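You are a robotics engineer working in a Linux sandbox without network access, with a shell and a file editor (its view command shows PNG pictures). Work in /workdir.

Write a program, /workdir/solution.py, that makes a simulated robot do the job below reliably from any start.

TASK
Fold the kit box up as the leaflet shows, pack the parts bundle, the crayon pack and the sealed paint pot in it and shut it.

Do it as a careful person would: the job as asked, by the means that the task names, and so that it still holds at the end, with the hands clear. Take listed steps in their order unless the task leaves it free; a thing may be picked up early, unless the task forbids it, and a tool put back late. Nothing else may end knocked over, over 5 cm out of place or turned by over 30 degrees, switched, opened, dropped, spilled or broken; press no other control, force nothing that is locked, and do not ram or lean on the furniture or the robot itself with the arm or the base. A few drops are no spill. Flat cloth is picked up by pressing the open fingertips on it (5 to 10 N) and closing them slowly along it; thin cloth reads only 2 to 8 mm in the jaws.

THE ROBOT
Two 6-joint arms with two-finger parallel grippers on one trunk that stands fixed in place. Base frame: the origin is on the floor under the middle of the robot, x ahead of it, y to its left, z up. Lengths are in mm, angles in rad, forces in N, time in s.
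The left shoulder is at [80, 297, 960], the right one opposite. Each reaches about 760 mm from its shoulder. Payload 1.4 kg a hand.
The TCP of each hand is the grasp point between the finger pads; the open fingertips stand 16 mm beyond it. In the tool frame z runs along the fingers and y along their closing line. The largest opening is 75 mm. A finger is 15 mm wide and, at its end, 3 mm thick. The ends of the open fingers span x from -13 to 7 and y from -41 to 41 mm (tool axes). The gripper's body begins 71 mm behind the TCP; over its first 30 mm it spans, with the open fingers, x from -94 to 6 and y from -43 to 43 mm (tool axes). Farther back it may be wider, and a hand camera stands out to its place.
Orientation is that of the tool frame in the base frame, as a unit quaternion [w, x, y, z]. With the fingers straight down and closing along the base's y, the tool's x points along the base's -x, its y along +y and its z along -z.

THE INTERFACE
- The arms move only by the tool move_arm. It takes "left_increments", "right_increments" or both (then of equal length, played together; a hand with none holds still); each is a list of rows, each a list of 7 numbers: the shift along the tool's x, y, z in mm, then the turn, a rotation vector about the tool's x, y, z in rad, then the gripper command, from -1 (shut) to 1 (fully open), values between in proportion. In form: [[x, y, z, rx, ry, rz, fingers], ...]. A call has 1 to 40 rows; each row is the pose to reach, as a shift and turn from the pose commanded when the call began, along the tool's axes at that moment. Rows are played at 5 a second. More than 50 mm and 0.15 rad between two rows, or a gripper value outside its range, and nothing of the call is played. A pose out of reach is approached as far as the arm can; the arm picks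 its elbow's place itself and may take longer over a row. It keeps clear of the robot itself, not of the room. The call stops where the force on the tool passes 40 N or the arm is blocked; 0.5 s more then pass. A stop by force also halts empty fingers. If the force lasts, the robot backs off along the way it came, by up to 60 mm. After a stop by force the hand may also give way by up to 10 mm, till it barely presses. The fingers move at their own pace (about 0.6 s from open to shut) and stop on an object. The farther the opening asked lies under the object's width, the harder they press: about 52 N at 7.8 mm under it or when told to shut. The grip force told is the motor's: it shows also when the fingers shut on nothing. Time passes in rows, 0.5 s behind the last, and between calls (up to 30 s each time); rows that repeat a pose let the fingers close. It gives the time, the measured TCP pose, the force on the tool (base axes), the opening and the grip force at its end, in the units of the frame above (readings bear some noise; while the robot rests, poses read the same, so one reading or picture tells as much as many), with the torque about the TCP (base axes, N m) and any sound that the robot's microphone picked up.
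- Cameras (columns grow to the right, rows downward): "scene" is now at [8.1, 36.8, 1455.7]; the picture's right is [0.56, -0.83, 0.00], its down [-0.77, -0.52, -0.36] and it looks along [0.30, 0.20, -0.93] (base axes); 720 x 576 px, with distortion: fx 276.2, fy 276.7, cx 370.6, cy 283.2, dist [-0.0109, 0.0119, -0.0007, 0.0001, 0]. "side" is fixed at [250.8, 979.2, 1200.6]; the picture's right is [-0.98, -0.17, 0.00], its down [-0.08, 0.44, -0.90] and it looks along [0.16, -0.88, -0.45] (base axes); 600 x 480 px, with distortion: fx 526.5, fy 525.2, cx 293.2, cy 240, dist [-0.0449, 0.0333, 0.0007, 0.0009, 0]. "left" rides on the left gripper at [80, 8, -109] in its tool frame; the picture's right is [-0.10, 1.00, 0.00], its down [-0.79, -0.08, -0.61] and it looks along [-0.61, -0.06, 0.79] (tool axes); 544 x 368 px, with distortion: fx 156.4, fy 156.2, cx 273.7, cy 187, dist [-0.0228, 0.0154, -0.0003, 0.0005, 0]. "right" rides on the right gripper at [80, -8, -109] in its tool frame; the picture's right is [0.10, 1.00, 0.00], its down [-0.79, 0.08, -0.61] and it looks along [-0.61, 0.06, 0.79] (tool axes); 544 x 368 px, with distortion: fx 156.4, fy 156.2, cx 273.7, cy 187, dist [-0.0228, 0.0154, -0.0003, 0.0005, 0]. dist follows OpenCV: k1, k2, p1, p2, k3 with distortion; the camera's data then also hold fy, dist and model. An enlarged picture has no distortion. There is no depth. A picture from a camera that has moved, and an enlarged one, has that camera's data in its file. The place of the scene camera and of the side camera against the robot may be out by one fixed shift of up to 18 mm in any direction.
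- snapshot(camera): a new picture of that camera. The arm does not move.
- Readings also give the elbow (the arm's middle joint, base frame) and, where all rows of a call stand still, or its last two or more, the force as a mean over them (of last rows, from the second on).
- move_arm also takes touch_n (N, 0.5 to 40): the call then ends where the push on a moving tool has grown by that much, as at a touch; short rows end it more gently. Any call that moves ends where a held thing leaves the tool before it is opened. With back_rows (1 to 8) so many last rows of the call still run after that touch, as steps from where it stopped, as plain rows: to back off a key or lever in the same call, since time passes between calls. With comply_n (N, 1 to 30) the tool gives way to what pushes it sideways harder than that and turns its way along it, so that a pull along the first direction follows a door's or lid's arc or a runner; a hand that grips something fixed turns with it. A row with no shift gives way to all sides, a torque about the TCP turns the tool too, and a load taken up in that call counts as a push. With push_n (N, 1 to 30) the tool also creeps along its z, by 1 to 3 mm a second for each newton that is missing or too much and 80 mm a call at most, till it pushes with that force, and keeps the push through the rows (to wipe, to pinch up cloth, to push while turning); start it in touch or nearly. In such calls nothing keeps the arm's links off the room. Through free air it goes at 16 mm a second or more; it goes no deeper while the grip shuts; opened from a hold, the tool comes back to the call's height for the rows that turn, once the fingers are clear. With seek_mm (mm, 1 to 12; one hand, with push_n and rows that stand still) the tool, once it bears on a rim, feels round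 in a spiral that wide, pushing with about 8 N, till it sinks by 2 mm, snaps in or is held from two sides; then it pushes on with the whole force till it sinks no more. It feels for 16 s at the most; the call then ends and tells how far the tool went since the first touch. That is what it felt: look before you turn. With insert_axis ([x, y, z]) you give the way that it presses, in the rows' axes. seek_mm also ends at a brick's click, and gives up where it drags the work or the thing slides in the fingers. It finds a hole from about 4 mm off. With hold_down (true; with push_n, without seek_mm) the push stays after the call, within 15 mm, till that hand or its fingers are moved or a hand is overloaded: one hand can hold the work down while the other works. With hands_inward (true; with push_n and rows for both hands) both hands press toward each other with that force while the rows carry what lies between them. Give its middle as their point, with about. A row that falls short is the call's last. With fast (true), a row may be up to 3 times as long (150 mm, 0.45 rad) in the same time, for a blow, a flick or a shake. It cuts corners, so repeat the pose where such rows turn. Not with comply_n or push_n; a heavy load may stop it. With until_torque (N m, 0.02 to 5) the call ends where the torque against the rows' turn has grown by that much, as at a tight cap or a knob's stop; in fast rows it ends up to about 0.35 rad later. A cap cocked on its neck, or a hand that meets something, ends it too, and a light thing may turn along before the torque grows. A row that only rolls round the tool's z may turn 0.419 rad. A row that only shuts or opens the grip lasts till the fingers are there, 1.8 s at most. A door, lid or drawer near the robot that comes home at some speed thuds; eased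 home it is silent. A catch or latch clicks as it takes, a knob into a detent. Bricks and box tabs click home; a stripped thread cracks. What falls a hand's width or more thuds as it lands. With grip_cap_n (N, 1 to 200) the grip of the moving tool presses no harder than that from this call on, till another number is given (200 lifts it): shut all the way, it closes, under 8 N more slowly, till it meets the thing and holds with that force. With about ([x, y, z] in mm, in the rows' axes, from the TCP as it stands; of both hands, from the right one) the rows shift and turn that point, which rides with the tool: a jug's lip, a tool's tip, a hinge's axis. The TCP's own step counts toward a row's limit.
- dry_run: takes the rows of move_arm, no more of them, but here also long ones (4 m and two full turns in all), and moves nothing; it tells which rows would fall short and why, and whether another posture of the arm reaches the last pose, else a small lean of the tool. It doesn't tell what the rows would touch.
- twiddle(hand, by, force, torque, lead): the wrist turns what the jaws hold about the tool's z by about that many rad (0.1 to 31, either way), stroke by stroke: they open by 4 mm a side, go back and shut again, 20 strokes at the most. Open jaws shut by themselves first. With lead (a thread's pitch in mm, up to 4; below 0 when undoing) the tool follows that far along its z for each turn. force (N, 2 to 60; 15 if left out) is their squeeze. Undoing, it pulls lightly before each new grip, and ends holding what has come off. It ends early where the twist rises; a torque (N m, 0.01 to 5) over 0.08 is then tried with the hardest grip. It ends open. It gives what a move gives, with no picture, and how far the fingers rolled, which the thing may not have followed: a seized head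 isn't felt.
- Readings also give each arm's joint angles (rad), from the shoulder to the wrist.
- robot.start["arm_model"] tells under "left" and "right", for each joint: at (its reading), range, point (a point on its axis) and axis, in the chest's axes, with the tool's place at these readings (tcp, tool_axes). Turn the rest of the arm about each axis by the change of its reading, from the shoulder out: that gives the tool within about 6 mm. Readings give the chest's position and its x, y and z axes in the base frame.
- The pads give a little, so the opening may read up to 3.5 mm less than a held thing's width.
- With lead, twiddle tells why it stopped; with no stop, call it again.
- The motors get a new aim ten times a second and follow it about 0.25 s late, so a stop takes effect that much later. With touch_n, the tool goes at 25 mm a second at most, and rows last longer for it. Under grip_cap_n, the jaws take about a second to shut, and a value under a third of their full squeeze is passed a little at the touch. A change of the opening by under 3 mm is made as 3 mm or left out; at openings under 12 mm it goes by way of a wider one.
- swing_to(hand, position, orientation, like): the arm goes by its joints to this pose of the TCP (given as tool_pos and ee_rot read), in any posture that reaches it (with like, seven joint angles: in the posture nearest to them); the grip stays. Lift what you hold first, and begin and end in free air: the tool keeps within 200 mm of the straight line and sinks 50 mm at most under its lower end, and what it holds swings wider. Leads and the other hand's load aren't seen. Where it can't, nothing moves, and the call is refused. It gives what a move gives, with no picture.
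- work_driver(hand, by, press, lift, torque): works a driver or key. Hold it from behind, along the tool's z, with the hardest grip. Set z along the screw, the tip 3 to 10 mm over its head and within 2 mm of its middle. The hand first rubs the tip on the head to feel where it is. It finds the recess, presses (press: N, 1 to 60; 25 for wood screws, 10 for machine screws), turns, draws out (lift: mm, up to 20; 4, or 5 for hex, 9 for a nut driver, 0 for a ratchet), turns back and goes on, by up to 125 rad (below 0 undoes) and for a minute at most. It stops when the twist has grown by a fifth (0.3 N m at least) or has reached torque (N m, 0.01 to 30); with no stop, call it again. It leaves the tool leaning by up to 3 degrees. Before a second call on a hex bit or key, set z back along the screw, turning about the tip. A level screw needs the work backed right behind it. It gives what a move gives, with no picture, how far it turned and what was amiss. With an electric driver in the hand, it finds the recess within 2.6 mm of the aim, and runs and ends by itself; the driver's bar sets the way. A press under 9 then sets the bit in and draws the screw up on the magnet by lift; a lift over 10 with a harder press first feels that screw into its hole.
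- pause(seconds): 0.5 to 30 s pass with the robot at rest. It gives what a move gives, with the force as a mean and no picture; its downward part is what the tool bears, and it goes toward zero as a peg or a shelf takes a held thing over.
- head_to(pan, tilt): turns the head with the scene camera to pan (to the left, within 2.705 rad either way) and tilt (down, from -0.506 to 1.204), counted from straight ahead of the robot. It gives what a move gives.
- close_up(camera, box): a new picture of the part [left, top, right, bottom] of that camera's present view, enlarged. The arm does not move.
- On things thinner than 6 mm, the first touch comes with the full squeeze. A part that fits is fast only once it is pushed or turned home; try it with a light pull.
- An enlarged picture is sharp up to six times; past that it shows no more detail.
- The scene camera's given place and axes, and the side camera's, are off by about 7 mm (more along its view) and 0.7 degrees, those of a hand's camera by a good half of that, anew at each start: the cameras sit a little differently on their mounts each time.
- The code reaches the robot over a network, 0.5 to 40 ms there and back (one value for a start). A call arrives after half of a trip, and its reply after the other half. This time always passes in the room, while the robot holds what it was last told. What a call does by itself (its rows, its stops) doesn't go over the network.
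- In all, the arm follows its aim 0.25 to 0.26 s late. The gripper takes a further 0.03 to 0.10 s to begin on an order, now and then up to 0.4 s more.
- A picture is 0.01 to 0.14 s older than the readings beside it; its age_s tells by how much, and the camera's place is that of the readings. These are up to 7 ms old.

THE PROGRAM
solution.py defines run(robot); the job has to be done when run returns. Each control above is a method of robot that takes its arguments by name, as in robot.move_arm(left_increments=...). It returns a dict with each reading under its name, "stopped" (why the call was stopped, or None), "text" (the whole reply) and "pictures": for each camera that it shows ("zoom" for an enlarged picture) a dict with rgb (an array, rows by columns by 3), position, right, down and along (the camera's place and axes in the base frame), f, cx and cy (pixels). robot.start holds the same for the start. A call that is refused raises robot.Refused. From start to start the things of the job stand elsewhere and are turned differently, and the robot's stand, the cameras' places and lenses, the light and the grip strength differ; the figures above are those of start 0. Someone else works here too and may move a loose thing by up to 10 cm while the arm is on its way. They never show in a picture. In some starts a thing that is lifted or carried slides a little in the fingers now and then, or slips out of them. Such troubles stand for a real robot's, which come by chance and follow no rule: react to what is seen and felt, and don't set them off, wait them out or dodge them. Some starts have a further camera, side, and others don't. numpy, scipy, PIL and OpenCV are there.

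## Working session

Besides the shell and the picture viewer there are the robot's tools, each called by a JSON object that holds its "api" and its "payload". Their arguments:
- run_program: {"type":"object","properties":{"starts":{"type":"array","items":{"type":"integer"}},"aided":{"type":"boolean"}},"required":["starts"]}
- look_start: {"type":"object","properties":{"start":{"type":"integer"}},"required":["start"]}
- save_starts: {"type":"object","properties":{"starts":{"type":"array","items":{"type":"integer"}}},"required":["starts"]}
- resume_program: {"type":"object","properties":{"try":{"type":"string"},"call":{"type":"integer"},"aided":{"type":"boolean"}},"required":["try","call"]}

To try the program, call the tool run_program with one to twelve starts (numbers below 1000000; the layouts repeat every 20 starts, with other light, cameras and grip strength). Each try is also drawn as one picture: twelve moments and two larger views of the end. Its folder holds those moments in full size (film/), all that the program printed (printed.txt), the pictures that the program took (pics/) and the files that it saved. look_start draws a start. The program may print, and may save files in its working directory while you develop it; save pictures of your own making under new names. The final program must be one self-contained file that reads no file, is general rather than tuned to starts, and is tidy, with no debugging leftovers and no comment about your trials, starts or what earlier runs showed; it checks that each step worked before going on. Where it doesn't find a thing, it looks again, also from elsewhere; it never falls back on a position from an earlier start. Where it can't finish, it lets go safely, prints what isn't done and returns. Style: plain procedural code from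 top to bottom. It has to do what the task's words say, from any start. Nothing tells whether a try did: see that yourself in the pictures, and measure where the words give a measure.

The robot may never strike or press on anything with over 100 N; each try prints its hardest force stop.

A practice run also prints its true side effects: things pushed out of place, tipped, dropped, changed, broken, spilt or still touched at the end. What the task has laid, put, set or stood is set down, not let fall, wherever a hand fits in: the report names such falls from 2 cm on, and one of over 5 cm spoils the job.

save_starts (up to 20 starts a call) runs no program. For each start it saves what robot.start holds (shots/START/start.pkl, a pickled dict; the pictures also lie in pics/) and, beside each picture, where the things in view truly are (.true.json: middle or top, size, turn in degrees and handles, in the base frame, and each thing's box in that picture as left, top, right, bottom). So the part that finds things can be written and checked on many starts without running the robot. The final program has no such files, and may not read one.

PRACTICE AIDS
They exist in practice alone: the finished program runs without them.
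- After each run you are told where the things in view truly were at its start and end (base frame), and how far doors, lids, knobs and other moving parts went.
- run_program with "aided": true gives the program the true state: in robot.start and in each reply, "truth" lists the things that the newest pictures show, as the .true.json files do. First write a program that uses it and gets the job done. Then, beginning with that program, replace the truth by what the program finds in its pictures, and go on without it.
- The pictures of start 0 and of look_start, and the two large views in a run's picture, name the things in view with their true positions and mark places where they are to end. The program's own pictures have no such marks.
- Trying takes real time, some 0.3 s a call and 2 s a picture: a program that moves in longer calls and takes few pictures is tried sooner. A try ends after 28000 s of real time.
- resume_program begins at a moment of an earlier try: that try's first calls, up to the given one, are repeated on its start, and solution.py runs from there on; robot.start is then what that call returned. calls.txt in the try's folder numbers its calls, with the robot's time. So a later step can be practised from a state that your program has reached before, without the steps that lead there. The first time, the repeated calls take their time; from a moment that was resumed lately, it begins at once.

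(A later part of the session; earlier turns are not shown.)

```bash
cd /workdir; cat see.py
```

```text
from core import *
told = lambda *a: S.get('told', lambda *a: None)(*a)  #dev

# The kit box in its own frame (u across, v toward the lid), measured flat: each panel's parent, a point
# of its hinge, the heading in which it lies from that hinge, and its outline.
CARD, SIDE = 2.7, 37.2


def mirrored(outline):
    return [(-u, v) for u, v in outline[::-1]]


def both(outline):
    return outline + mirrored(outline)


PANELS = {
    "base": (None, (0, 0), 0, both([(94.3, -81.5), (94.3, 81.5)])),
    "front wall": ("base", (0, -81.5), -90, both([(95.4, -118.7), (95.4, -87), (94.3, -81.5)])),
    "wall top": ("front wall", (0, -118.7), -90, both([(91, -125.4), (91.4, -118.7)])),
    "inner wall": ("wall top", (0, -125.4), -90,
                   both([(34.3, -160), (36, -162.8), (67.9, -162.8), (69.3, -160), (88.5, -160), (91, -125.4)])),
    "back wall": ("base", (0, 81.5), 90, both([(94.3, 81.5), (94.3, 118.5)])),
    "lid": ("back wall", (0, 118.5), 90, both([(90.3, 118.5), (90.3, 271.8)])),
    "flap": ("lid", (0, 271.8), 90, both([(84.8, 271.8), (73.4, 301.4)])),
}
for name, parent, (u, v), lies, outline in (
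        ("side", "base", (94, 0), 0, [(94, -79), (131.2, -79), (131.2, 79), (94, 79)]),
        ("front ear", "side", (113, -78.1), -90, [(97.4, -78.1), (97.4, -125.2), (119, -125.2), (129.4, -105.4), (129.4, -78.1)]),
        ("back ear", "side", (113, 78.1), 90, [(129.4, 78.1), (129.4, 103.1), (119, 123), (97.7, 123), (97.7, 78.1)]),
        ("wing", "lid", (89.4, 195), 0,
         [(89.4, 125.3), (99, 128.9), (109.5, 140.3), (118.9, 157.5), (118.9, 254.5), (89.4, 266.1)])):
    PANELS["right " + name] = (parent.replace("side", "right side"), (u, v), lies, outline)
    PANELS["left " + name] = (parent.replace("side", "left side"), (-u, v), 180 - lies, mirrored(outline))

CELL = 4
HEAD_DOUBT = (18, 0.012)

# The table's tint, and the tints of all that lies on it against the table's.
BLUE = (-0.145, -0.14, 4.9)
TINTS = {"table": (0, 0), "board": (-0.03, 0.26), "white": (0.165, 0.2), "card": (0.315, 0.44),
         "yellow": (0.22, 0.9), "orange": (0.75, 0.65)}


def tray_pose(tilt, rise=0):
    """Rotation and shift of the tray, tipped back by `tilt`, with the back wall rising by `rise` from the lid (degrees)."""
    R, wall = rot(-np.radians(tilt) * X), rot(-np.radians(rise) * X)
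    return R, [0, 118.5, CARD / 2] - 37 * wall @ Y - R @ [0, 81.5, CARD / 2]


def panel_pose(name, angles):
    """Rotation and shift that take a panel from the flat blank to where these hinge angles (degrees) put it."""
    parent, (u, v), lies, _ = PANELS[name]
    if parent is None:
        return tray_pose(angles.get("tilt", 0), max(0, angles.get("tilt", 0) - max(0, angles.get("back wall", 0))))
    R0, t0 = panel_pose(parent, angles)
    R, hinge = rot(np.radians(angles.get(name, 0)) * heading(lies - 90)), np.array([u, v, CARD / 2])
    return R0 @ R, t0 + R0 @ (hinge - R @ hinge)


def project(cam, points):
    d = np.asarray(points, float) - cam["position"]
    depth = np.maximum(d @ cam["along"], 1.0)
    x, y = d @ cam["right"] / depth, d @ cam["down"] / depth
    k1, k2, p1, p2, k3 = cam.get("dist", np.zeros(5))
    r2 = np.minimum(x * x + y * y, 6.0)
    k = 1 + r2 * (k1 + r2 * (k2 + r2 * k3))
    x, y = x * k + 2 * p1 * x * y + p2 * (r2 + 2 * x * x), y * k + 2 * p2 * x * y + p1 * (r2 + 2 * y * y)
    return np.stack([cam["cx"] + cam["f"] * x, cam["cy"] + cam.get("fy", cam["f"]) * y], axis=-1)


def carried(cam, R, t):
    """The camera's data after the rigid motion x -> R x + t."""
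    return dict(cam, position=R @ cam["position"] + t, **{k: R @ cam[k] for k in ("right", "down", "along")})


def hand_picture(hand, box=None):
    """A picture of the hand's camera, with the camera's data in the tool's frame."""
    robot = S["robot"]
    cam = robot.close_up(camera=hand, box=box)["pictures"]["zoom"] if box else robot.snapshot(camera=hand)["pictures"][hand]
    p, R = chain(hand, read_joints(hand))[:2]
    cam = carried(cam, R.T, -R.T @ p)
    return dict(cam, position=S["eye"].get(hand, cam["position"]))


def in_box_frame(hand, cam):
    p, R = to_box(*chain(hand, true_joints(hand))[:2])
    return carried(cam, R, p)


def find_eye(hand):
    """Place the hand's camera against the fingers, from the open fingertips seen over the card."""
    cam = hand_picture(hand, [194, 122, 354, 230])
    half = S["reply"][hand + "_width"] / 2 + 0.85
    tips, seen = np.array([[5, -half, 16], [5, half, 16]]), []
    along, across = np.meshgrid(np.arange(-18, 16, 0.125), np.arange(-16, 16, 0.125), indexing="ij")
    for tip in tips:
        at = project(cam, tip)
        up = unit(at - project(cam, tip + [0, np.sign(tip[1]) * 1.5, -15])) * cam["f"] / 145
        side = np.array([-up[1], up[0]])
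        grid = at + along[..., None] * up + across[..., None] * side
        patch = map_coordinates(cam["rgb"][..., 0].astype(np.float32), [grid[..., 1], grid[..., 0]], order=1)
        patch = cv2.GaussianBlur(patch, (0, 0), 1.5)
        dark = (patch < np.percentile(patch, [3, 70]).mean()).astype(np.uint8)
        count, labels = cv2.connectedComponents(cv2.morphologyEx(dark, cv2.MORPH_OPEN, np.ones((9, 9))))
        finger = labels == 1 + np.argmax(np.bincount(labels[:16].ravel(), minlength=count + 1)[1:])
        top = np.nonzero(finger.any(axis=1))[0].max(initial=12)
        middle = np.nonzero(finger[top - 10:top - 4])[1].mean()
        seen.append(at + along[top, 0] * up + (middle * 0.125 - 16) * side)
    fit = least_squares(lambda d: (project(cam, tips - d) - seen).ravel(), np.zeros(3))
    if np.abs(fit.fun).max() * 145 / cam["f"] < 1.2 and np.abs(fit.x).max() < 16:
        S["eye"][hand] = cam["position"] + fit.x


def silhouette(cam, angles):
    """Points on the box's outline as this camera sees it: their panels, flat places and edge directions."""
    mask = np.zeros(cam["rgb"].shape[:2], np.uint8)
    names, places, ways = [], [], []
    for name, (_, _, _, outline) in PANELS.items():
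        R, t = panel_pose(name, angles)
        eye, flat, ring = R.T @ (cam["position"] - t), np.pad(outline, ((0, 0), (0, 1))), []
        for a, b in zip(flat, np.roll(flat, -1, axis=0)):
            length, across = np.linalg.norm(b - a), np.cross(b - a, Z)
            rim_shows = across @ (eye - a) * (across @ (a - flat.mean(axis=0))) > 0
            a, b = np.array([a, b]) + CARD * Z * ((eye[2] > 0) != rim_shows)
            ring += list(np.linspace(a, b, int(length / 20) + 2))
            for s in np.linspace(3, length - 3, int(length / 6)) if length > 12 else []:
                names.append(name), places.append(a + (b - a) * s / length), ways.append((b - a) / length)
        cv2.fillPoly(mask, [np.clip(project(cam, np.array(ring) @ R.T + t), -4000, 4000).round().astype(np.int32)], 1)
    names, places, ways = np.array(names), np.array(places), np.array(ways)
    points = folded(names, places, angles)
    at = project(cam, points)
    way = project(cam, folded(names, places + ways, angles)) - at
    normal = way[:, ::-1] * [1, -1] / np.maximum(np.linalg.norm(way, axis=1, keepdims=True), 1e-6)
    reach = 2 + 3 * cam["f"] / np.linalg.norm(points - cam["position"], axis=1, keepdims=True)
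    ahead, behind = (map_coordinates(mask, (at + s * reach * normal).T[::-1], order=0, cval=1) for s in (1, -1))
    keep = (ahead != behind) & ((points - cam["position"]) @ cam["along"] > 30)
    return names[keep], places[keep], (ways * np.where(ahead, -1, 1)[:, None])[keep]


def folded(names, places, angles):
    points = np.empty_like(places)
    for name in set(names):
        R, t = panel_pose(name, angles)
        points[names == name] = places[names == name] @ R.T + t
    return points


def fit_box(cam, angles, unknown=(), doubt=(1.2, 0.008)):
    """Fit the box's outline to the edges of the card in a picture; folded hinges may be a little off, unknown ones far,
    and the camera's height and tilt by `doubt`.

    Gives the box's turn and shift, its hinge angles, and a count of the outline's points that lie on an edge."""
    picture = cv2.GaussianBlur(cam["rgb"].astype(np.float32), (0, 0), 0.7)
    brown = cv2.morphologyEx(picture[..., 0] - picture[..., 2], cv2.MORPH_CLOSE, np.ones((5, 5)))
    free = [name for name in PANELS if name in unknown or angles.get(name, 0)]
    x = np.zeros(6 + len(free))
    spread = np.array([40, 40, *doubt, doubt[1], 0.2] + [0.3 if name in unknown else 0.04 for name in free])

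    def state(x):
        R = rot(x[3:6])
        return carried(cam, R.T, -R.T @ x[:3]), {**angles, **{n: angles.get(n, 0) + np.degrees(a) for n, a in zip(free, x[6:])}}

    def pixels(x, places):
        view, now = state(x)
        return project(view, folded(names, places, now))

    for reach in (24, 12, 6, 3, 2):
        view, now = state(x)
        names, places, ways = silhouette(view, now)
        if len(names) < 8:
            return rot(x[3:6]), x[:3], now, 0
        at = pixels(x, places)
        way = pixels(x, places + ways) - at
        normal = way[:, ::-1] * [1, -1] / np.linalg.norm(way, axis=1, keepdims=True)
        scale = cam["f"] / ((folded(names, places, now) - view["position"]) @ view["along"])
        half = max(3, int(reach * np.median(scale)))
        steps = np.arange(-half - 2, half + 2.1, 0.5)
        profile = map_coordinates(brown, (at[:, None] + normal[:, None] * steps[:, None]).T[::-1], order=1, cval=np.nan).T
        drop, steps = np.nan_to_num(profile[:, :-4] - profile[:, 4:]), steps[2:-2]
        best = np.clip(np.argmax(drop * (1 - 0.3 * np.abs(steps) / half), axis=1), 1, len(steps) - 2)
        before, peak, after = (drop[np.arange(len(best)), best + k] for k in (-1, 0, 1))
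        fine = np.clip(0.25 * (before - after) / np.minimum(before - 2 * peak + after, -1e-6), -0.5, 0.5)
        edge = at + normal * (steps[best] + fine)[:, None]
        for _ in range(4):
            at = pixels(x, places)
            miss = ((edge - at) * normal).sum(axis=1)
            slope = np.array([((pixels(x + d, places) - at) * normal).sum(axis=1) * 1e4 for d in np.eye(len(x)) * 1e-4]).T
            weight = (peak > 22) / (1 + (miss / (scale * max(0.6, reach / 3))) ** 2) ** 2 / max(1.0, reach / 3) ** 2
            stiff = np.diag(spread ** -2.0)
            x = x + np.linalg.solve(slope.T @ (slope * weight[:, None]) + stiff, slope.T @ (weight * miss) - stiff @ x)
    good = (peak > 22) & (np.abs(miss) < np.maximum(scale, 0.8))
    crowd = (np.linalg.norm(at[:, None] - at, axis=2) < 7 * scale[:, None]).sum(axis=1)
    share = np.minimum(1, 3 / crowd) * np.isfinite(profile).all(axis=1)
    return rot(x[3:6]), x[:3], state(x)[1], int(share @ np.where(good, 1, -0.25))


def top_view(cam, centre, half, height, cell):
    """The picture as seen from straight above on the plane at that height: rows along u, columns along v."""
    u, v = np.meshgrid(*[c + np.arange(-half, half, cell) for c in centre[:2]], indexing="ij")
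    at = project(cam, np.stack([u, v, np.full(u.shape, height)], axis=-1)).astype(np.float32)
    return cv2.remap(cam["rgb"], at[..., 0], at[..., 1], cv2.INTER_LINEAR)


def tints(rgb):
    """Red over green, green over blue, and brightness, as logarithms."""
    r, g, b = np.log(cv2.GaussianBlur(rgb.astype(np.float32), (0, 0), 0.8) + 8).transpose(2, 0, 1)
    return np.stack([r - g, g - b, g], axis=-1)


def colours(cam, centre, half, height=0.0, cell=1, dimmest=0.1):
    """Which cells of the top view have each of the colours, judged against the table's blue, as is the dimmest white."""
    whole = tints(cam["rgb"]).reshape(-1, 3)
    blue = whole[(whole[:, 0] + whole[:, 1] < -0.2) & (whole[:, 1] < -0.02)]
    tint = tints(top_view(cam, centre, half, height, cell)) - (np.median(blue, axis=0) if len(blue) > 500 else BLUE)
    nearest = np.linalg.norm(tint[..., None, :2] - list(TINTS.values()), axis=-1).argmin(axis=-1)
    return {name: (nearest == k) & (tint[..., 2] > (dimmest if name == "white" else -1.0)) for k, name in enumerate(TINTS)}


def corners(angles):
    """Each panel's corners, with the box folded to these angles."""
    return [np.pad(outline, ((0, 0), (0, 1))) @ R.T + t for name, (_, _, _, outline) in PANELS.items()
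            for R, t in [panel_pose(name, angles)]]


def search_box(cam, angles, within, turns):
    """The turn and shift with which the box's outline best parts card from table, and how well it does."""
    half = 360
    seen = colours(cam, np.zeros(3), half + within, cell=CELL)
    image = np.float32(seen["card"]) - (seen["table"] | seen["board"])
    eye, band, found = cam["position"], np.ones((7, 7)), []
    for turn in np.radians(turns):
        mask = np.zeros((2 * half // CELL,) * 2, np.float32)
        for points in corners(angles):
            points = points @ rot(turn * Z).T
            flat = eye[:2] + (points - eye)[:, :2] * eye[2] / np.maximum(eye[2] - points[:, 2:], 0.3 * eye[2])
            cv2.fillPoly(mask, [((flat[:, ::-1] + half) / CELL).round().astype(np.int32)], 1)
        match = cv2.matchTemplate(image, 2 * mask - cv2.erode(mask, band) - cv2.dilate(mask, band), cv2.TM_CCORR)
        found.append((match.max(), turn, *(np.array(np.unravel_index(match.argmax(), match.shape)) * CELL - within)))
    score, turn, u, v = max(found)
    return rot(turn * Z), np.array([u, v, 0.0]), score


def find_box(cam, angles, free=(), **more):
    """Fit the box where it is believed to be, and also where its colour is, in case it has been moved."""
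    fit = fit_box(cam, angles, free, **more)
    R0, t0, _ = search_box(cam, angles, 120, range(-36, 37, 6))
    if np.linalg.norm(t0 - fit[1]) + 150 * np.linalg.norm(rotvec(R0.T @ fit[0])) > 18:
        R, t, found, count = fit_box(carried(cam, R0.T, -R0.T @ t0), angles, free, **more)
        if count > 1.15 * fit[3] + 5:
            return R0 @ R, t0 + R0 @ t, found, count
    return fit


def shift_box(R, t):
    RB, tB = S["box"]
    S["box"] = (RB @ rot(Z * rotvec(R)[2]), tB + RB @ (t * [1, 1, 0]))


def look(hand, *free, guesses=()):
    """Bring the box's place and these hinges' angles up to date from the hand's camera. Gives the first one's angle,
    for which the fit also starts from the guesses."""
    picture = hand_picture(hand)
    R, t, angles, count = find_box(in_box_frame(hand, picture), S["angle"], free)
    fits = [(R, t, angles, count)]
    for guess in guesses:
        R1, t1, angles, count = fit_box(carried(in_box_frame(hand, picture), R.T, -R.T @ t), {**S["angle"], free[0]: guess}, free)
        fits.append((R @ R1, t + R @ t1, angles, count - 3))
    R, t, angles, count = max(fits, key=lambda fit: fit[3])
    told(hand, picture, free, guesses, fits)  #dev
    if count >= 15:
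        shift_box(R, t)
        S["angle"] = angles
    elif free:
        raise Stuck("the box is not to be seen")
    return angles[free[0]] if free else None


def scene_picture(box=None):
    """A picture of the head's camera, with the camera's data in the box's frame."""
    robot = S["robot"]
    cam = robot.close_up(camera="scene", box=box)["pictures"]["zoom"] if box else robot.snapshot(camera="scene")["pictures"]["scene"]
    return in_scene_frame(cam)


def in_scene_frame(cam):
    RB, tB = S["box"]
    return carried(carried(cam, *S["head error"]), RB.T, -RB.T @ tB)


def spot_box():
    """With both arms parked, the head's camera finds the box anywhere before the robot. Gives the picture, and the
    box's pose as seen in it."""
    for hand in HANDS:
        park(hand)
    for pan in (0.15, 0.7, -0.4):
        S["reply"] = S["robot"].head_to(pan=pan, tilt=1.05)
        raw = S["robot"].snapshot(camera="scene")["pictures"]["scene"]
        S["box"] = (np.eye(3), np.array([400, 120, TABLE]))
        shift_box(*search_box(in_scene_frame(raw), S["angle"], 320, range(0, 360, 5))[:2])
        R, t, _, count = fit_box(in_scene_frame(raw), S["angle"], doubt=HEAD_DOUBT)
        pose = to_base(t, R)
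        shift_box(R, t)
        if count >= 40:
            return raw, pose
    raise Stuck("the box is not to be seen")


def map_table(raw):
    """Maps of the table: the distance to the leaflet and the board of goods, and the distance inside its edge."""
    seen = colours(carried(carried(raw, *S["head error"]), np.eye(3), -TABLE * Z), np.array([500, 0]), 700, cell=CELL)
    blank = np.zeros(seen["table"].shape, np.uint8)
    for points in corners({}):
        cv2.fillPoly(blank, [cells(S["box"][1] + points @ S["box"][0].T)[:, ::-1].round().astype(np.int32)], 1)
    blank[:int(cells(np.array([215, 0]))[0])] = 1
    blank = cv2.dilate(blank, np.ones((3, 3))) > 0
    things = np.uint8((seen["white"] | seen["board"] | seen["yellow"]) & ~blank)
    things = cv2.morphologyEx(cv2.morphologyEx(things, cv2.MORPH_OPEN, np.ones((3, 3))), cv2.MORPH_CLOSE, np.ones((9, 9)))
    table = cv2.morphologyEx(things | seen["table"] | blank, cv2.MORPH_CLOSE, np.ones((5, 5)))
    depth = lambda mask: CELL * (cv2.distanceTransform(mask, cv2.DIST_L2, 5) - cv2.distanceTransform(1 - mask, cv2.DIST_L2, 5))
    S.update(clear=-depth(things), table=depth(table))


def cells(points):
    return (points[..., :2] - [-200, -700]) / CELL


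def lookup(name, points):
    """A map's values at these points of the base frame."""
    return map_coordinates(S[name], np.moveaxis(cells(points), -1, 0), order=1, mode="nearest")


def fit_arms(looks, box):
    """The joints' offsets and the box's place that explain where the cameras saw the tools."""
    def misses(x):
        RB, rows = rot(Z * x[3]) @ box[0], []
        for hand, q, p, R in looks:
            p1, R1 = chain(hand, q + x[4:].reshape(2, 6)[HANDS.index(hand)])[:2]
            rows += [p1 - box[1] - x[:3] - RB @ p, 150 * rotvec(R1 @ (RB @ R).T)]
        return np.concatenate(rows + [x[:4] / [12, 12, 3, 0.03], x[4:] / np.tile([0.025, 0.03, 0.03, 0.04, 0.04, 0.06], 2)])

    fit = least_squares(misses, np.zeros(16), loss="soft_l1", f_scale=2.0)
    S["box"] = (rot(Z * fit.x[3]) @ box[0], box[1] + fit.x[:3])
    for hand, offset in zip(HANDS, fit.x[4:].reshape(2, 6)):
        S["goal"][hand] = S["goal"][hand] + offset - S["offset"][hand]
        S["offset"][hand] = offset
    return np.abs(fit.fun[:-16]).max()


def calibrate():
    """Both hands look at the flat blank from several postures, which tells how arms and cameras differ from their readings."""
    S["head error"] = (np.eye(3), np.zeros(3))
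    spot_box()
    box, looks, miss = S["box"], [], 0
    views = {"right": (((0, 0, 45), 0, 0, 0), ((-40, 40, 50), -50, 10, 60), ((0, -40, 45), 50, 10, -60)),
             "left": (((0, 0, 45), 0, 0, 0), ((-30, -30, 45), 60, 22, 150), ((40, -30, 45), -60, 22, -90),
                      ((10, 20, 50), -10, 25, 0))}
    for hand in ("right", "left"):
        for p, turn, lean, way in views[hand]:
            back, far = toward_shoulder(hand, p)
            R = rot(np.radians(lean) * heading(back + way + 90)) @ axes(back + turn, np.clip((far - 420) / 4, 0, 35), back)
            leg = step(p + max(0, far - 565) * heading(back), R, 75)
            if hand not in S["eye"] or not any(seen[0] == hand for seen in looks):
                travel(hand, leg)
            elif margins(hand, {0: [leg]}, place()[None]).min() > 0:
                follow(hand, dict(leg, wait=1))
            if hand not in S["eye"]:
                find_eye(hand)
            R, t, _, count = find_box(in_box_frame(hand, hand_picture(hand)), {}, doubt=(7.5, 0.05))
            if count >= 50 and hand in S["eye"]:
                tcp, tool = to_box(*chain(hand, true_joints(hand))[:2])
                looks.append((hand, read_joints(hand), R.T @ (tcp - t), R.T @ tool))
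                miss = fit_arms(looks, box)
            else:
                shift_box(R, t)
            print("  cal", hand[0], count, t, "%.1f" % miss, S["eye"].get(hand))  #dev
        park(hand)
    true = S["box"]
    raw, (t, R) = spot_box()
    if len(looks) < 5 or miss > 8 or np.linalg.norm(S["box"][1] - box[1]) + 150 * np.linalg.norm(rotvec(box[0].T @ S["box"][0])) > 10:
        raise Stuck("the looks at the blank don't agree")
    S["head error"], S["box"] = (true[0] @ R.T, true[1] - true[0] @ R.T @ t), true
    map_table(raw)


def place():
    """The box's x, y and heading (degrees)."""
    return np.array([*S["box"][1][:2], np.degrees(rotvec(S["box"][0])[2])])


def frames(places):
    return rot(np.radians(places[:, 2:]) * Z), np.column_stack([places[:, :2], np.full(len(places), S["box"][1][2])])


def margins(hand, options, places):
    """For each option's legs and each place of the box: the least room to the joints' limits, the robot's shelf and the
    things on the table (rad, or 100 mm)."""
    (RB, tB), rooms = frames(places), []
    for legs in options.values():
        R = RB[:, None] @ [leg["R"] for leg in legs]
        tips = tB[:, None] + [leg["p"] for leg in legs] @ RB.swapaxes(1, 2)
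        p = tips - np.einsum("nmij,mj->nmi", R, [leg["point"] for leg in legs])
        balls = p[:, :, None] + HAND_BALLS[:, :3] @ R.swapaxes(2, 3)
        gap = (np.hypot(*np.maximum(balls[..., ::2] - SHELF, 0).T).T - HAND_BALLS[:, 3]).min(axis=2)
        gap += [2 * leg["push"][2] for leg in legs]
        if "clear" in S:
            gap = np.minimum(gap, lookup("clear", tips) + 0.6 * (tips[..., 2] - TABLE) - 8)
        rooms.append(np.minimum(solve(hand, p, R)[1], gap / 100).min(axis=1))
    return np.array(rooms)
```

```bash
cd /workdir; cat pack.py dev.py; cat x1.py; cat go.py show.sh
```

```text
from job import *

# The goods: length, width and height, and the place in the box.
GOODS = {"parts bundle": ((84, 50, 16), (30, 32)), "crayon pack": ((74, 40, 17), (32, -33)), "paint pot": ((38, 38, 24), (-42, 0))}
CORNER = (6, 0, 16)


def marks(name, yaw, flank):
    """Seen from above: where one of the goods is light, and where it is coloured. Its side shows as far as `flank`."""
    at = np.stack(np.meshgrid(*[np.arange(-64, 65)] * 2, indexing="ij"), axis=-1)
    block = lambda l, w, side=0: np.any([(np.abs((at - side * k * flank) @ rot(np.radians(yaw) * Z)[:2, :2]) < [l / 2, w / 2]).all(axis=-1)
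                                         for k in (0, 0.5, 1)], axis=0)
    disc = lambda radius, side=0: np.linalg.norm(at - side * flank, axis=-1) < radius
    if name == "paint pot":
        return (disc(19.5) | disc(19.5, 0.25)) & ~disc(14.5), disc(13)
    if name == "parts bundle":
        return block(38, 51, 0.3), block(76, 42) & ~block(44, 50)
    return block(75, 41, 1), block(70, 36)


def locate(cam, name, near, within):
    """The place (u, v) and heading of one of the goods in a picture, and how well it matches (up to 1)."""
    high, eye, floor = GOODS[name][0][2], cam["position"], 5
    seen = colours(cam, near, within + 64, floor + high, dimmest=-0.5)
    light = seen["white"] | seen["yellow"] & (name == "crayon pack")
    light = cv2.morphologyEx(np.float32(light), cv2.MORPH_CLOSE, np.ones((3, 3)))
    coloured = {"paint pot": seen["orange"] | seen["yellow"] | seen["card"], "parts bundle": seen["card"], "crayon pack": seen["yellow"]}
    share = lambda image, mask: cv2.matchTemplate(np.float32(image), np.float32(mask / mask.sum()), cv2.TM_CCORR)
    found = []
    for yaw in (0,) if name == "paint pot" else range(0, 180, 3):
        mark, rest = marks(name, yaw, (eye[:2] - near[:2]) * high / (eye[2] - floor))
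        around = (cv2.dilate(np.uint8(mark), np.ones((11, 11))) > 0) & ~mark
        match = share(light, mark) - share(light, around) - 0.5 * share(~coloured[name], rest)
        found.append((match.max(), *(near[:2] - within + np.unravel_index(match.argmax(), match.shape)), yaw))
    return np.array(max(found)[1:]), max(found)[0]


def find_goods():
    """With both arms parked, the head's camera finds the three goods, and the box if that has been moved."""
    for hand in HANDS:
        park(hand)
    found = {}
    for pan, spot in ((0.15, (540, 10)), (-0.3, (500, -200)), (0.5, (500, 200)), (0, (330, 0))):
        S["reply"] = S["robot"].head_to(pan=pan, tilt=1.05)
        near, cam = to_box(np.array([*spot, TABLE]), np.eye(3))[0], scene_picture()
        R, t, _, count = find_box(cam, S["angle"], doubt=(4, 0.008)); print("  scene box", t, count, np.degrees(rotvec(R)[2]))  #dev
        if count >= 40 and np.linalg.norm(t) + 100 * np.linalg.norm(rotvec(R)) > 20:
            shift_box(R, t)
            found = {}
            continue
        middle, size = project(cam, near), np.array(cam["rgb"].shape[1::-1])
        cam = scene_picture([int(k) for k in (*np.maximum(middle - size / 5.5, 0), *np.minimum(middle + size / 5.5, size))])
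        for name in GOODS:
            x, match = locate(cam, name, near, 310); told_good(name, x, match, cam)  #dev
            if match > 0.5 and name not in found:
                found[name] = x
        if len(found) == len(GOODS):
            return found
    raise Stuck("not all the goods are to be seen")


def extent(name, yaw):
    """Half of what one of the goods takes up along u and v."""
    half = np.array(GOODS[name][0][:2]) / 2
    return half if name == "paint pot" else np.abs(rot(np.radians(yaw) * Z)[:2, :2]) @ half


def spare(spots, half, others):
    """The least gap that a thing at each of these spots leaves to the box's walls and to the other goods."""
    gaps = [(np.abs(spots - x[:2]) - half - extent(name, x[2])).max(axis=-1) for name, x in others.items()]
    return np.min([([87, 74] - np.abs(spots - [0, 3]) - half).min(axis=-1), *gaps], axis=0)


def beside(name, p, camera, tilt, z, **more):
    """The leg that has the fingers on both sides of one of the goods at p, with their lowest corners at height z, or
    as much higher as keeps the camera off the table."""
    ahead = np.interp(tilt, (0, 40, 55), (14, -2, -5)) + (0 if name == "paint pot" else 10)
    return step([*p[:2], max(z, tilt - 39)] + ahead * heading(camera), axes(camera, tilt, camera), point=CORNER, **more)


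def room_for(hand, *legs):
    return min(pose_joints(hand, leg["p"], leg["R"], leg["point"])[1] for leg in legs)


def plan_grasp(name, x, slot, hands, room=0.06):
    """The hand, the camera's heading and the least tilt with which one of the goods can be taken and put in its slot."""
    for hand in hands:
        cameras = [toward_shoulder(hand, np.array([*x[:2], 0]))[0]] if name == "paint pot" else [x[2], x[2] + 180]
        for tilt in range(16, 58 if name == "paint pot" else 38, 3):
            for camera in cameras:
                legs = [beside(name, *way, tilt, z) for way in ((x, camera), (slot, 180)) for z in (0, 54)]
                u, v, z = legs[0]["p"] + legs[0]["R"] @ (HAND_BALLS[2, :3] - CORNER)
                if room_for(hand, *legs) > room and (z > 58 or abs(u) > 122 or v < -110):
                    return hand, camera, tilt


def aim_at(hand, name, x):
    """From above it, the hand's camera tells where one of the goods is."""
    cam = in_box_frame(hand, hand_picture(hand))
    x, match = locate(cam, name, x, 125); told_good(name, x, match, cam)  #dev
    if match < 0.42:
        raise Stuck(f"the {name} is not to be seen")
    return x


def on_top(name, x, z=0, **more):
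    """The right hand's leg that has its shut fingertips on the near end of a flat thing, leaning as little as will reach."""
    (length, _, high), middle = GOODS[name][0], np.array([*x[:2], 0])
    back = toward_shoulder("right", middle)[0]
    along = heading(x[2]) * np.sign(heading(x[2]) @ heading(back))
    legs = [step(middle + (length / 2 - 17) * along + (high + 5 + z) * Z, axes(back + 90, lean, back), 0, **more) for lean in range(10, 66, 4)]
    return next((leg for leg in legs if room_for("right", leg, raised(leg, 35 - z)) > 0.04), legs[-1])


def draw_near(name, x, slot):
    """What lies too far off to be gripped is drawn nearer with the fingertips on its top."""
    travel("right", on_top(name, x, 35))
    x = aim_at("right", name, x)
    leg = on_top(name, x, pace=8)
    back = heading(toward_shoulder("right", leg["p"])[0])
    far = next((far for far in range(20, 150, 10) if plan_grasp(name, x + far * back, slot, ["right"])), 150) + 15
    end = dict(leg, p=leg["p"] + far * back - 5 * Z, push=-4 * Z, wait=2)
    follow("right", raised(leg, 35, pace=20), raised(leg, 10, pace=12))
    settle("right", 2)
    follow("right", raised(leg, -5, pace=4), dict(leg, p=leg["p"] - 3 * Z, push=-5 * Z, wait=1)); say("right", "on top")
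    follow("right", end); say("right", "drawn")
    follow("right", raised(end, 0), raised(end, 40))


def put_in(name, x, packed):
    """Take one of the goods and set it down in the box, clear of those that are packed."""
    (_, wide, _), usual = GOODS[name]
    spots = np.stack(np.meshgrid(np.arange(-70, 71, 2), np.arange(-55, 56, 2)), axis=-1).reshape(-1, 2)
    slot = spots[(np.minimum(spare(spots, extent(name, 0) + [0, 6], packed), 4) - np.linalg.norm(spots - usual, axis=1) / 40).argmax()]
    plan = plan_grasp(name, x, slot, HANDS[::-1]); print("  plan", name, x, slot, plan)  #dev
    if not plan:
        return draw_near(name, x, slot)
    hand, camera, tilt = plan
    travel(hand, beside(name, x, camera, tilt, 60, opening=wide + 24))
    x = aim_at(hand, name, x)
    plan = plan_grasp(name, x, slot, [hand], 0.01)
    if not plan:
        raise Stuck(f"the {name} is out of reach")
    at = lambda z, **more: beside(name, x, *plan[1:], z, **more)
    over = lambda z, **more: beside(name, slot, 180, plan[2], z, **more)
    follow(hand, at(54), at(32, pace=12))
    settle(hand, 1.5)
    follow(hand, at(1, pace=6, wait=1)); say(hand, "down", CORNER)
    if where(hand, CORNER)[2] > at(7)["p"][2] + 8:
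        raise Stuck(f"the fingers did not get round the {name}")
    follow(hand, at(2, opening=0, wait=6), grip_cap_n=28); say(hand, "grip", CORNER)
    if abs(width(hand) - wide + 2) > 6:
        raise Stuck(f"the fingers did not get hold of the {name}")
    way_back = [pose_joints(hand, leg["p"], leg["R"], CORNER)[0] for leg in (at(54), at(20), at(2))]
    try:
        follow(hand, at(54, pace=12), over(54, pace=18)); say(hand, "over", CORNER)
        look(hand)
        follow(hand, over(54))
    except Stuck:
        swing(hand, *way_back)
        raise
    if width(hand) < wide - 10:
        raise Stuck(f"the {name} slipped out of the fingers")
    follow(hand, over(30, pace=10))
    settle(hand, 1.5)
    follow(hand, over(3, pace=6), over(3, push=-2 * Z, wait=2)); say(hand, "set", CORNER)
    follow(hand, over(3, opening=wide + 9, wait=3), over(54, pace=12)); say(hand, "off", CORNER)


def pack():
    """Till all the goods lie in the box, the nearest one that does not is put in."""
    slots = "right", {0: [beside(name, slot, 180, 34, z) for name, (_, slot) in GOODS.items() for z in (0, 54)]}
    for _ in range(12):
        arrange(slots, *push_stages(SHUTTING))
        free_front()
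        goods = find_goods()
        packed = {name: x for name, x in goods.items()
                  if spare(x[:2], extent(name, x[2]), {other: y for other, y in goods.items() if other != name}) > -4}
        if len(packed) == len(goods):
            return
        name = min(goods.keys() - packed.keys(), key=lambda name: toward_shoulder("right", goods[name] * [1, 1, 0])[1])
        keep(f"good{S['robot'].n}")
        try:
            put_in(name, goods[name], packed)
        except Stuck as trouble:
            print("FAIL", trouble)  #dev
            back_off()
    raise Stuck("not all the goods are in the box")


def run(robot):
    steps = [("folding the box", (fold_tray, fold_back, fold_lid)), ("packing the goods", (lambda: attempt(pack, tries=2),)),
             ("shutting the box", (lambda: attempt(shut),))]
    begin(robot)
    try:
        attempt(calibrate)
        keep("cal")
        while steps:
            for part in steps[0][1]:
                part()
            keep(steps[0][0].split()[0])
            steps.pop(0)
    except (Stuck, robot.Refused) as trouble:
        print(f"Not done: {', '.join(name for name, _ in steps)} ({trouble}).")
        S["holds"] = False
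        back_off()
    for hand in HANDS:
        park(hand)
import pickle,sys,glob,time
from see import *
np.set_printoptions(precision=1,suppress=True,linewidth=170)
def truth(r=None): return {t['name'].replace('kit box ',''):t for t in (r or S['reply']).get('truth',[])}
SH={'left side':'LS','right side':'RS','left front ear':'LFE','right front ear':'RFE','front wall':'FW','wall top':'WT','inner wall':'IW','left back ear':'LBE','right back ear':'RBE','back wall':'BW','lid':'LID','left lid wing':'LW','right lid wing':'RW','lid flap':'FL','flap':'FL','left wing':'LW','right wing':'RW'}
def angles():
    t=truth(); b=t.get('kit box')
    la=S.setdefault('la',{}); ch=[k for k in SH if k in t and abs(t[k]['now']-la.get(k,0))>1.5]
    la.update({k:t[k]['now'] for k in ch})
    s=' '.join(f"{SH[k]}={t[k]['now']:.0f}" for k in ch)
    if b:
        k=(b['centre'],b['yaw'],b['tilt'])
        if k!=S.get('lastb'): s+=" box %d,%d,%d %d t%s"%(*k[0],k[1],k[2])
        S['lastb']=k
    return s
class Count:
    def __init__(s,robot,n=0): s.robot=robot; s.n=n; s.start=robot.start; s.Refused=robot.Refused
    def __getattr__(s,k):
        f=getattr(s.robot,k)
        def g(**kw):
            s.n+=1; r=f(**kw)
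            if 'truth' in r: S.setdefault('tr',{}).update(truth(r))
            return r
        return g
def keep(name='state'):
    S['n']=S['robot'].n; print('KEEP',name,'call',S['n'],'t',S['reply']['clock'],summary())
    pickle.dump({k:v for k,v in S.items() if k not in('robot','told')},open(name+'.pkl','wb'))
def summary():
    t=S.get('tr',{}); b=t.get('kit box')
    return ' '.join(f"{SH[k]}={t[k]['now']:.0f}" for k in SH if k in t and abs(t[k]['now'])>3)+(' box %d,%d %d'%(*b['centre'][:2],b['yaw']) if b else '')
def restore(robot,f):
    a,b=f.split('/'); S.update(pickle.load(open(glob.glob(f'/workdir/runs/{a}*/{b}.pkl')[0],'rb'))); S['robot']=Count(robot,S['n']); S['told']=told_
def say(h,tag='',point=TIP):
    r=S['reply']; R=to_box(*chain(h,true_joints(h))[:2])[1]
    print(tag,h[0],where(h,point),'lean',np.degrees(np.arcsin(-R[:2,2])).round(0),'F',(S['box'][0].T@r[h+'_wrist_force']).round(0),'w%.1f'%r[h+'_width'],angles())
def pic(p=(0,0,20),half=110,cam='side'):
    if not S.get('pics') or cam not in S['cams']: return
    c=S['cams'][cam]; u,v=project(c,to_base(np.array(p,float),np.eye(3))[0]); H,W=c['rgb'].shape[:2]
    hv=half*H/W; u=np.clip(u,half,W-half); v=np.clip(v,hv,H-hv)
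    return S['robot'].close_up(camera=cam,box=[int(u-half),int(v-hv),int(u+half),int(v+hv)])['pictures']['zoom']
def begin(robot):
    wake(Count(robot)); S['cams']=robot.start['pictures']; S['told']=told_
def overlay(cam,fit,k=2):
    R,t,ang,_=fit; view=carried(cam,R.T,-R.T@t)
    im=cv2.resize(cam['rgb'][...,::-1].copy(),None,fx=k,fy=k)
    n,p,w=silhouette(view,ang)
    for q in project(view,folded(n,p,ang)): cv2.circle(im,tuple(((q+.5)*k*16-8).astype(int).tolist()),16,(0,255,0),-1,cv2.LINE_AA,4)
    return im
def told_(hand,picture,free,guesses,fits):
    true={k.replace('lid wing','wing').replace('lid flap','flap'):v['now'] for k,v in S.get('tr',{}).items() if 'now' in v}
    R,t,ang,n=max(fits,key=lambda f:f[3]); b=S.get('tr',{}).get('kit box'); RB,tB=S['box']
    pickle.dump(dict(cam=in_box_frame(hand,picture),prior=dict(S['angle']),free=free,guesses=guesses,true=true,fits=fits,box=S['box'],hand=hand,tb=b),open(f"look{S['robot'].n:03d}.pkl",'wb'))
    err=(RB.T@(tB+RB@t-[*b['centre'][:2],740]))[:2].round(0) if b else ''
    print(f"  look{S['robot'].n}",hand[0],[f[3] for f in fits],t[:2].round(0),'%.1f'%np.degrees(rotvec(R)[2]),'err',err,' '.join(f'{SH[k]}={ang[k]:.0f}/{true.get(k,np.nan):.0f}' for k in free))
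def told_good(name,x,match,cam):
    tr=S.get('tr',{}); t=tr.get(name.replace('paint','sealed paint')); b=tr.get('kit box'); s=''
    if t and b:
        p=rot(-np.radians(b['yaw'])*Z)@(np.array(t['centre'])-[*b['centre'][:2],740]); s='true %s %d'%(p.round(),(t['yaw']-b['yaw'])%180)
    pickle.dump(dict(cam=cam,name=name,x=x,s=s),open(f"good{S['robot'].n:03d}{name[:2]+name[3]}.pkl",'wb'))
    print(f"  good{S['robot'].n}",name,x.round(),'%.2f'%match,s)
from pack import *
def trial(which,lean0,side,leans=(4,11),cap=19,push=25,v=0):
    hinge,inward=side_hinge(which); hinge=hinge+v*Y
    R = lambda lean: axes(inward + 90 * side, lean, inward)
    tip = lambda w=None: inner_tip(side, width("left") if w is None else w)
    spot, span, down = hinge + 5 * heading(inward), SIDE + 1.8, (0,0,-push)
    travel("left", step(hinge + 30 * Z, axes(inward + 90 * side), 46, inner_tip(side, 46)),30)
    print('--',lean0,side,cap,push)
    pin(step(spot, R(lean0), span + 7, tip(span + 7), down))
    follow("left", *[step(spot, None, span + k, tip(span + max(k, 0)), down, wait=2 * (k == -9)) for k in (3.7, 0.4, -3, -9)], grip_cap_n=cap); say("left", "squeezed g%.0f"%S['reply']['left_grip_force'], tip())
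    pic(hinge-20*heading(inward),30)
    for lean in leans:
        move("left", spot, R(lean), span - 9, tip(), down, pace=12); say("left", f"crease {lean} g%.0f"%S['reply']['left_grip_force'], tip())
    move("left", spot, R(0), 46, tip(), pace=12); move("left", spot+30*Z); look("left")
"go.py 'python statements' : write solution.py for an experiment"
import sys
body='\n        '.join(sys.argv[1:])
open('/workdir/solution.py','w').write(f'''import sys,traceback; sys.path.insert(0,'/workdir')
from pack import *
def run(robot):
    try:
        {body}
    except Stuck as e: print('END',e)
    except Exception: traceback.print_exc(file=sys.stdout)
    print('\\n'*1200+' '*1200)
''')
#!/bin/bash
# show.sh pattern [run] : lines of a run's starts (default newest run)
r=${2:-$(ls runs | tail -1 | cut -c1-3)}
for d in runs/${r}*; do echo "== $d"; grep -E "$1" $d/printed.txt | grep -v '^ *$' | sed 's/\. / /g; s/\.\]/]/g; s/\[ */[/g; s/  */ /g; s/,74[0-9] / /; s/ t0$//' | cut -c1-${W:-130}; done
```

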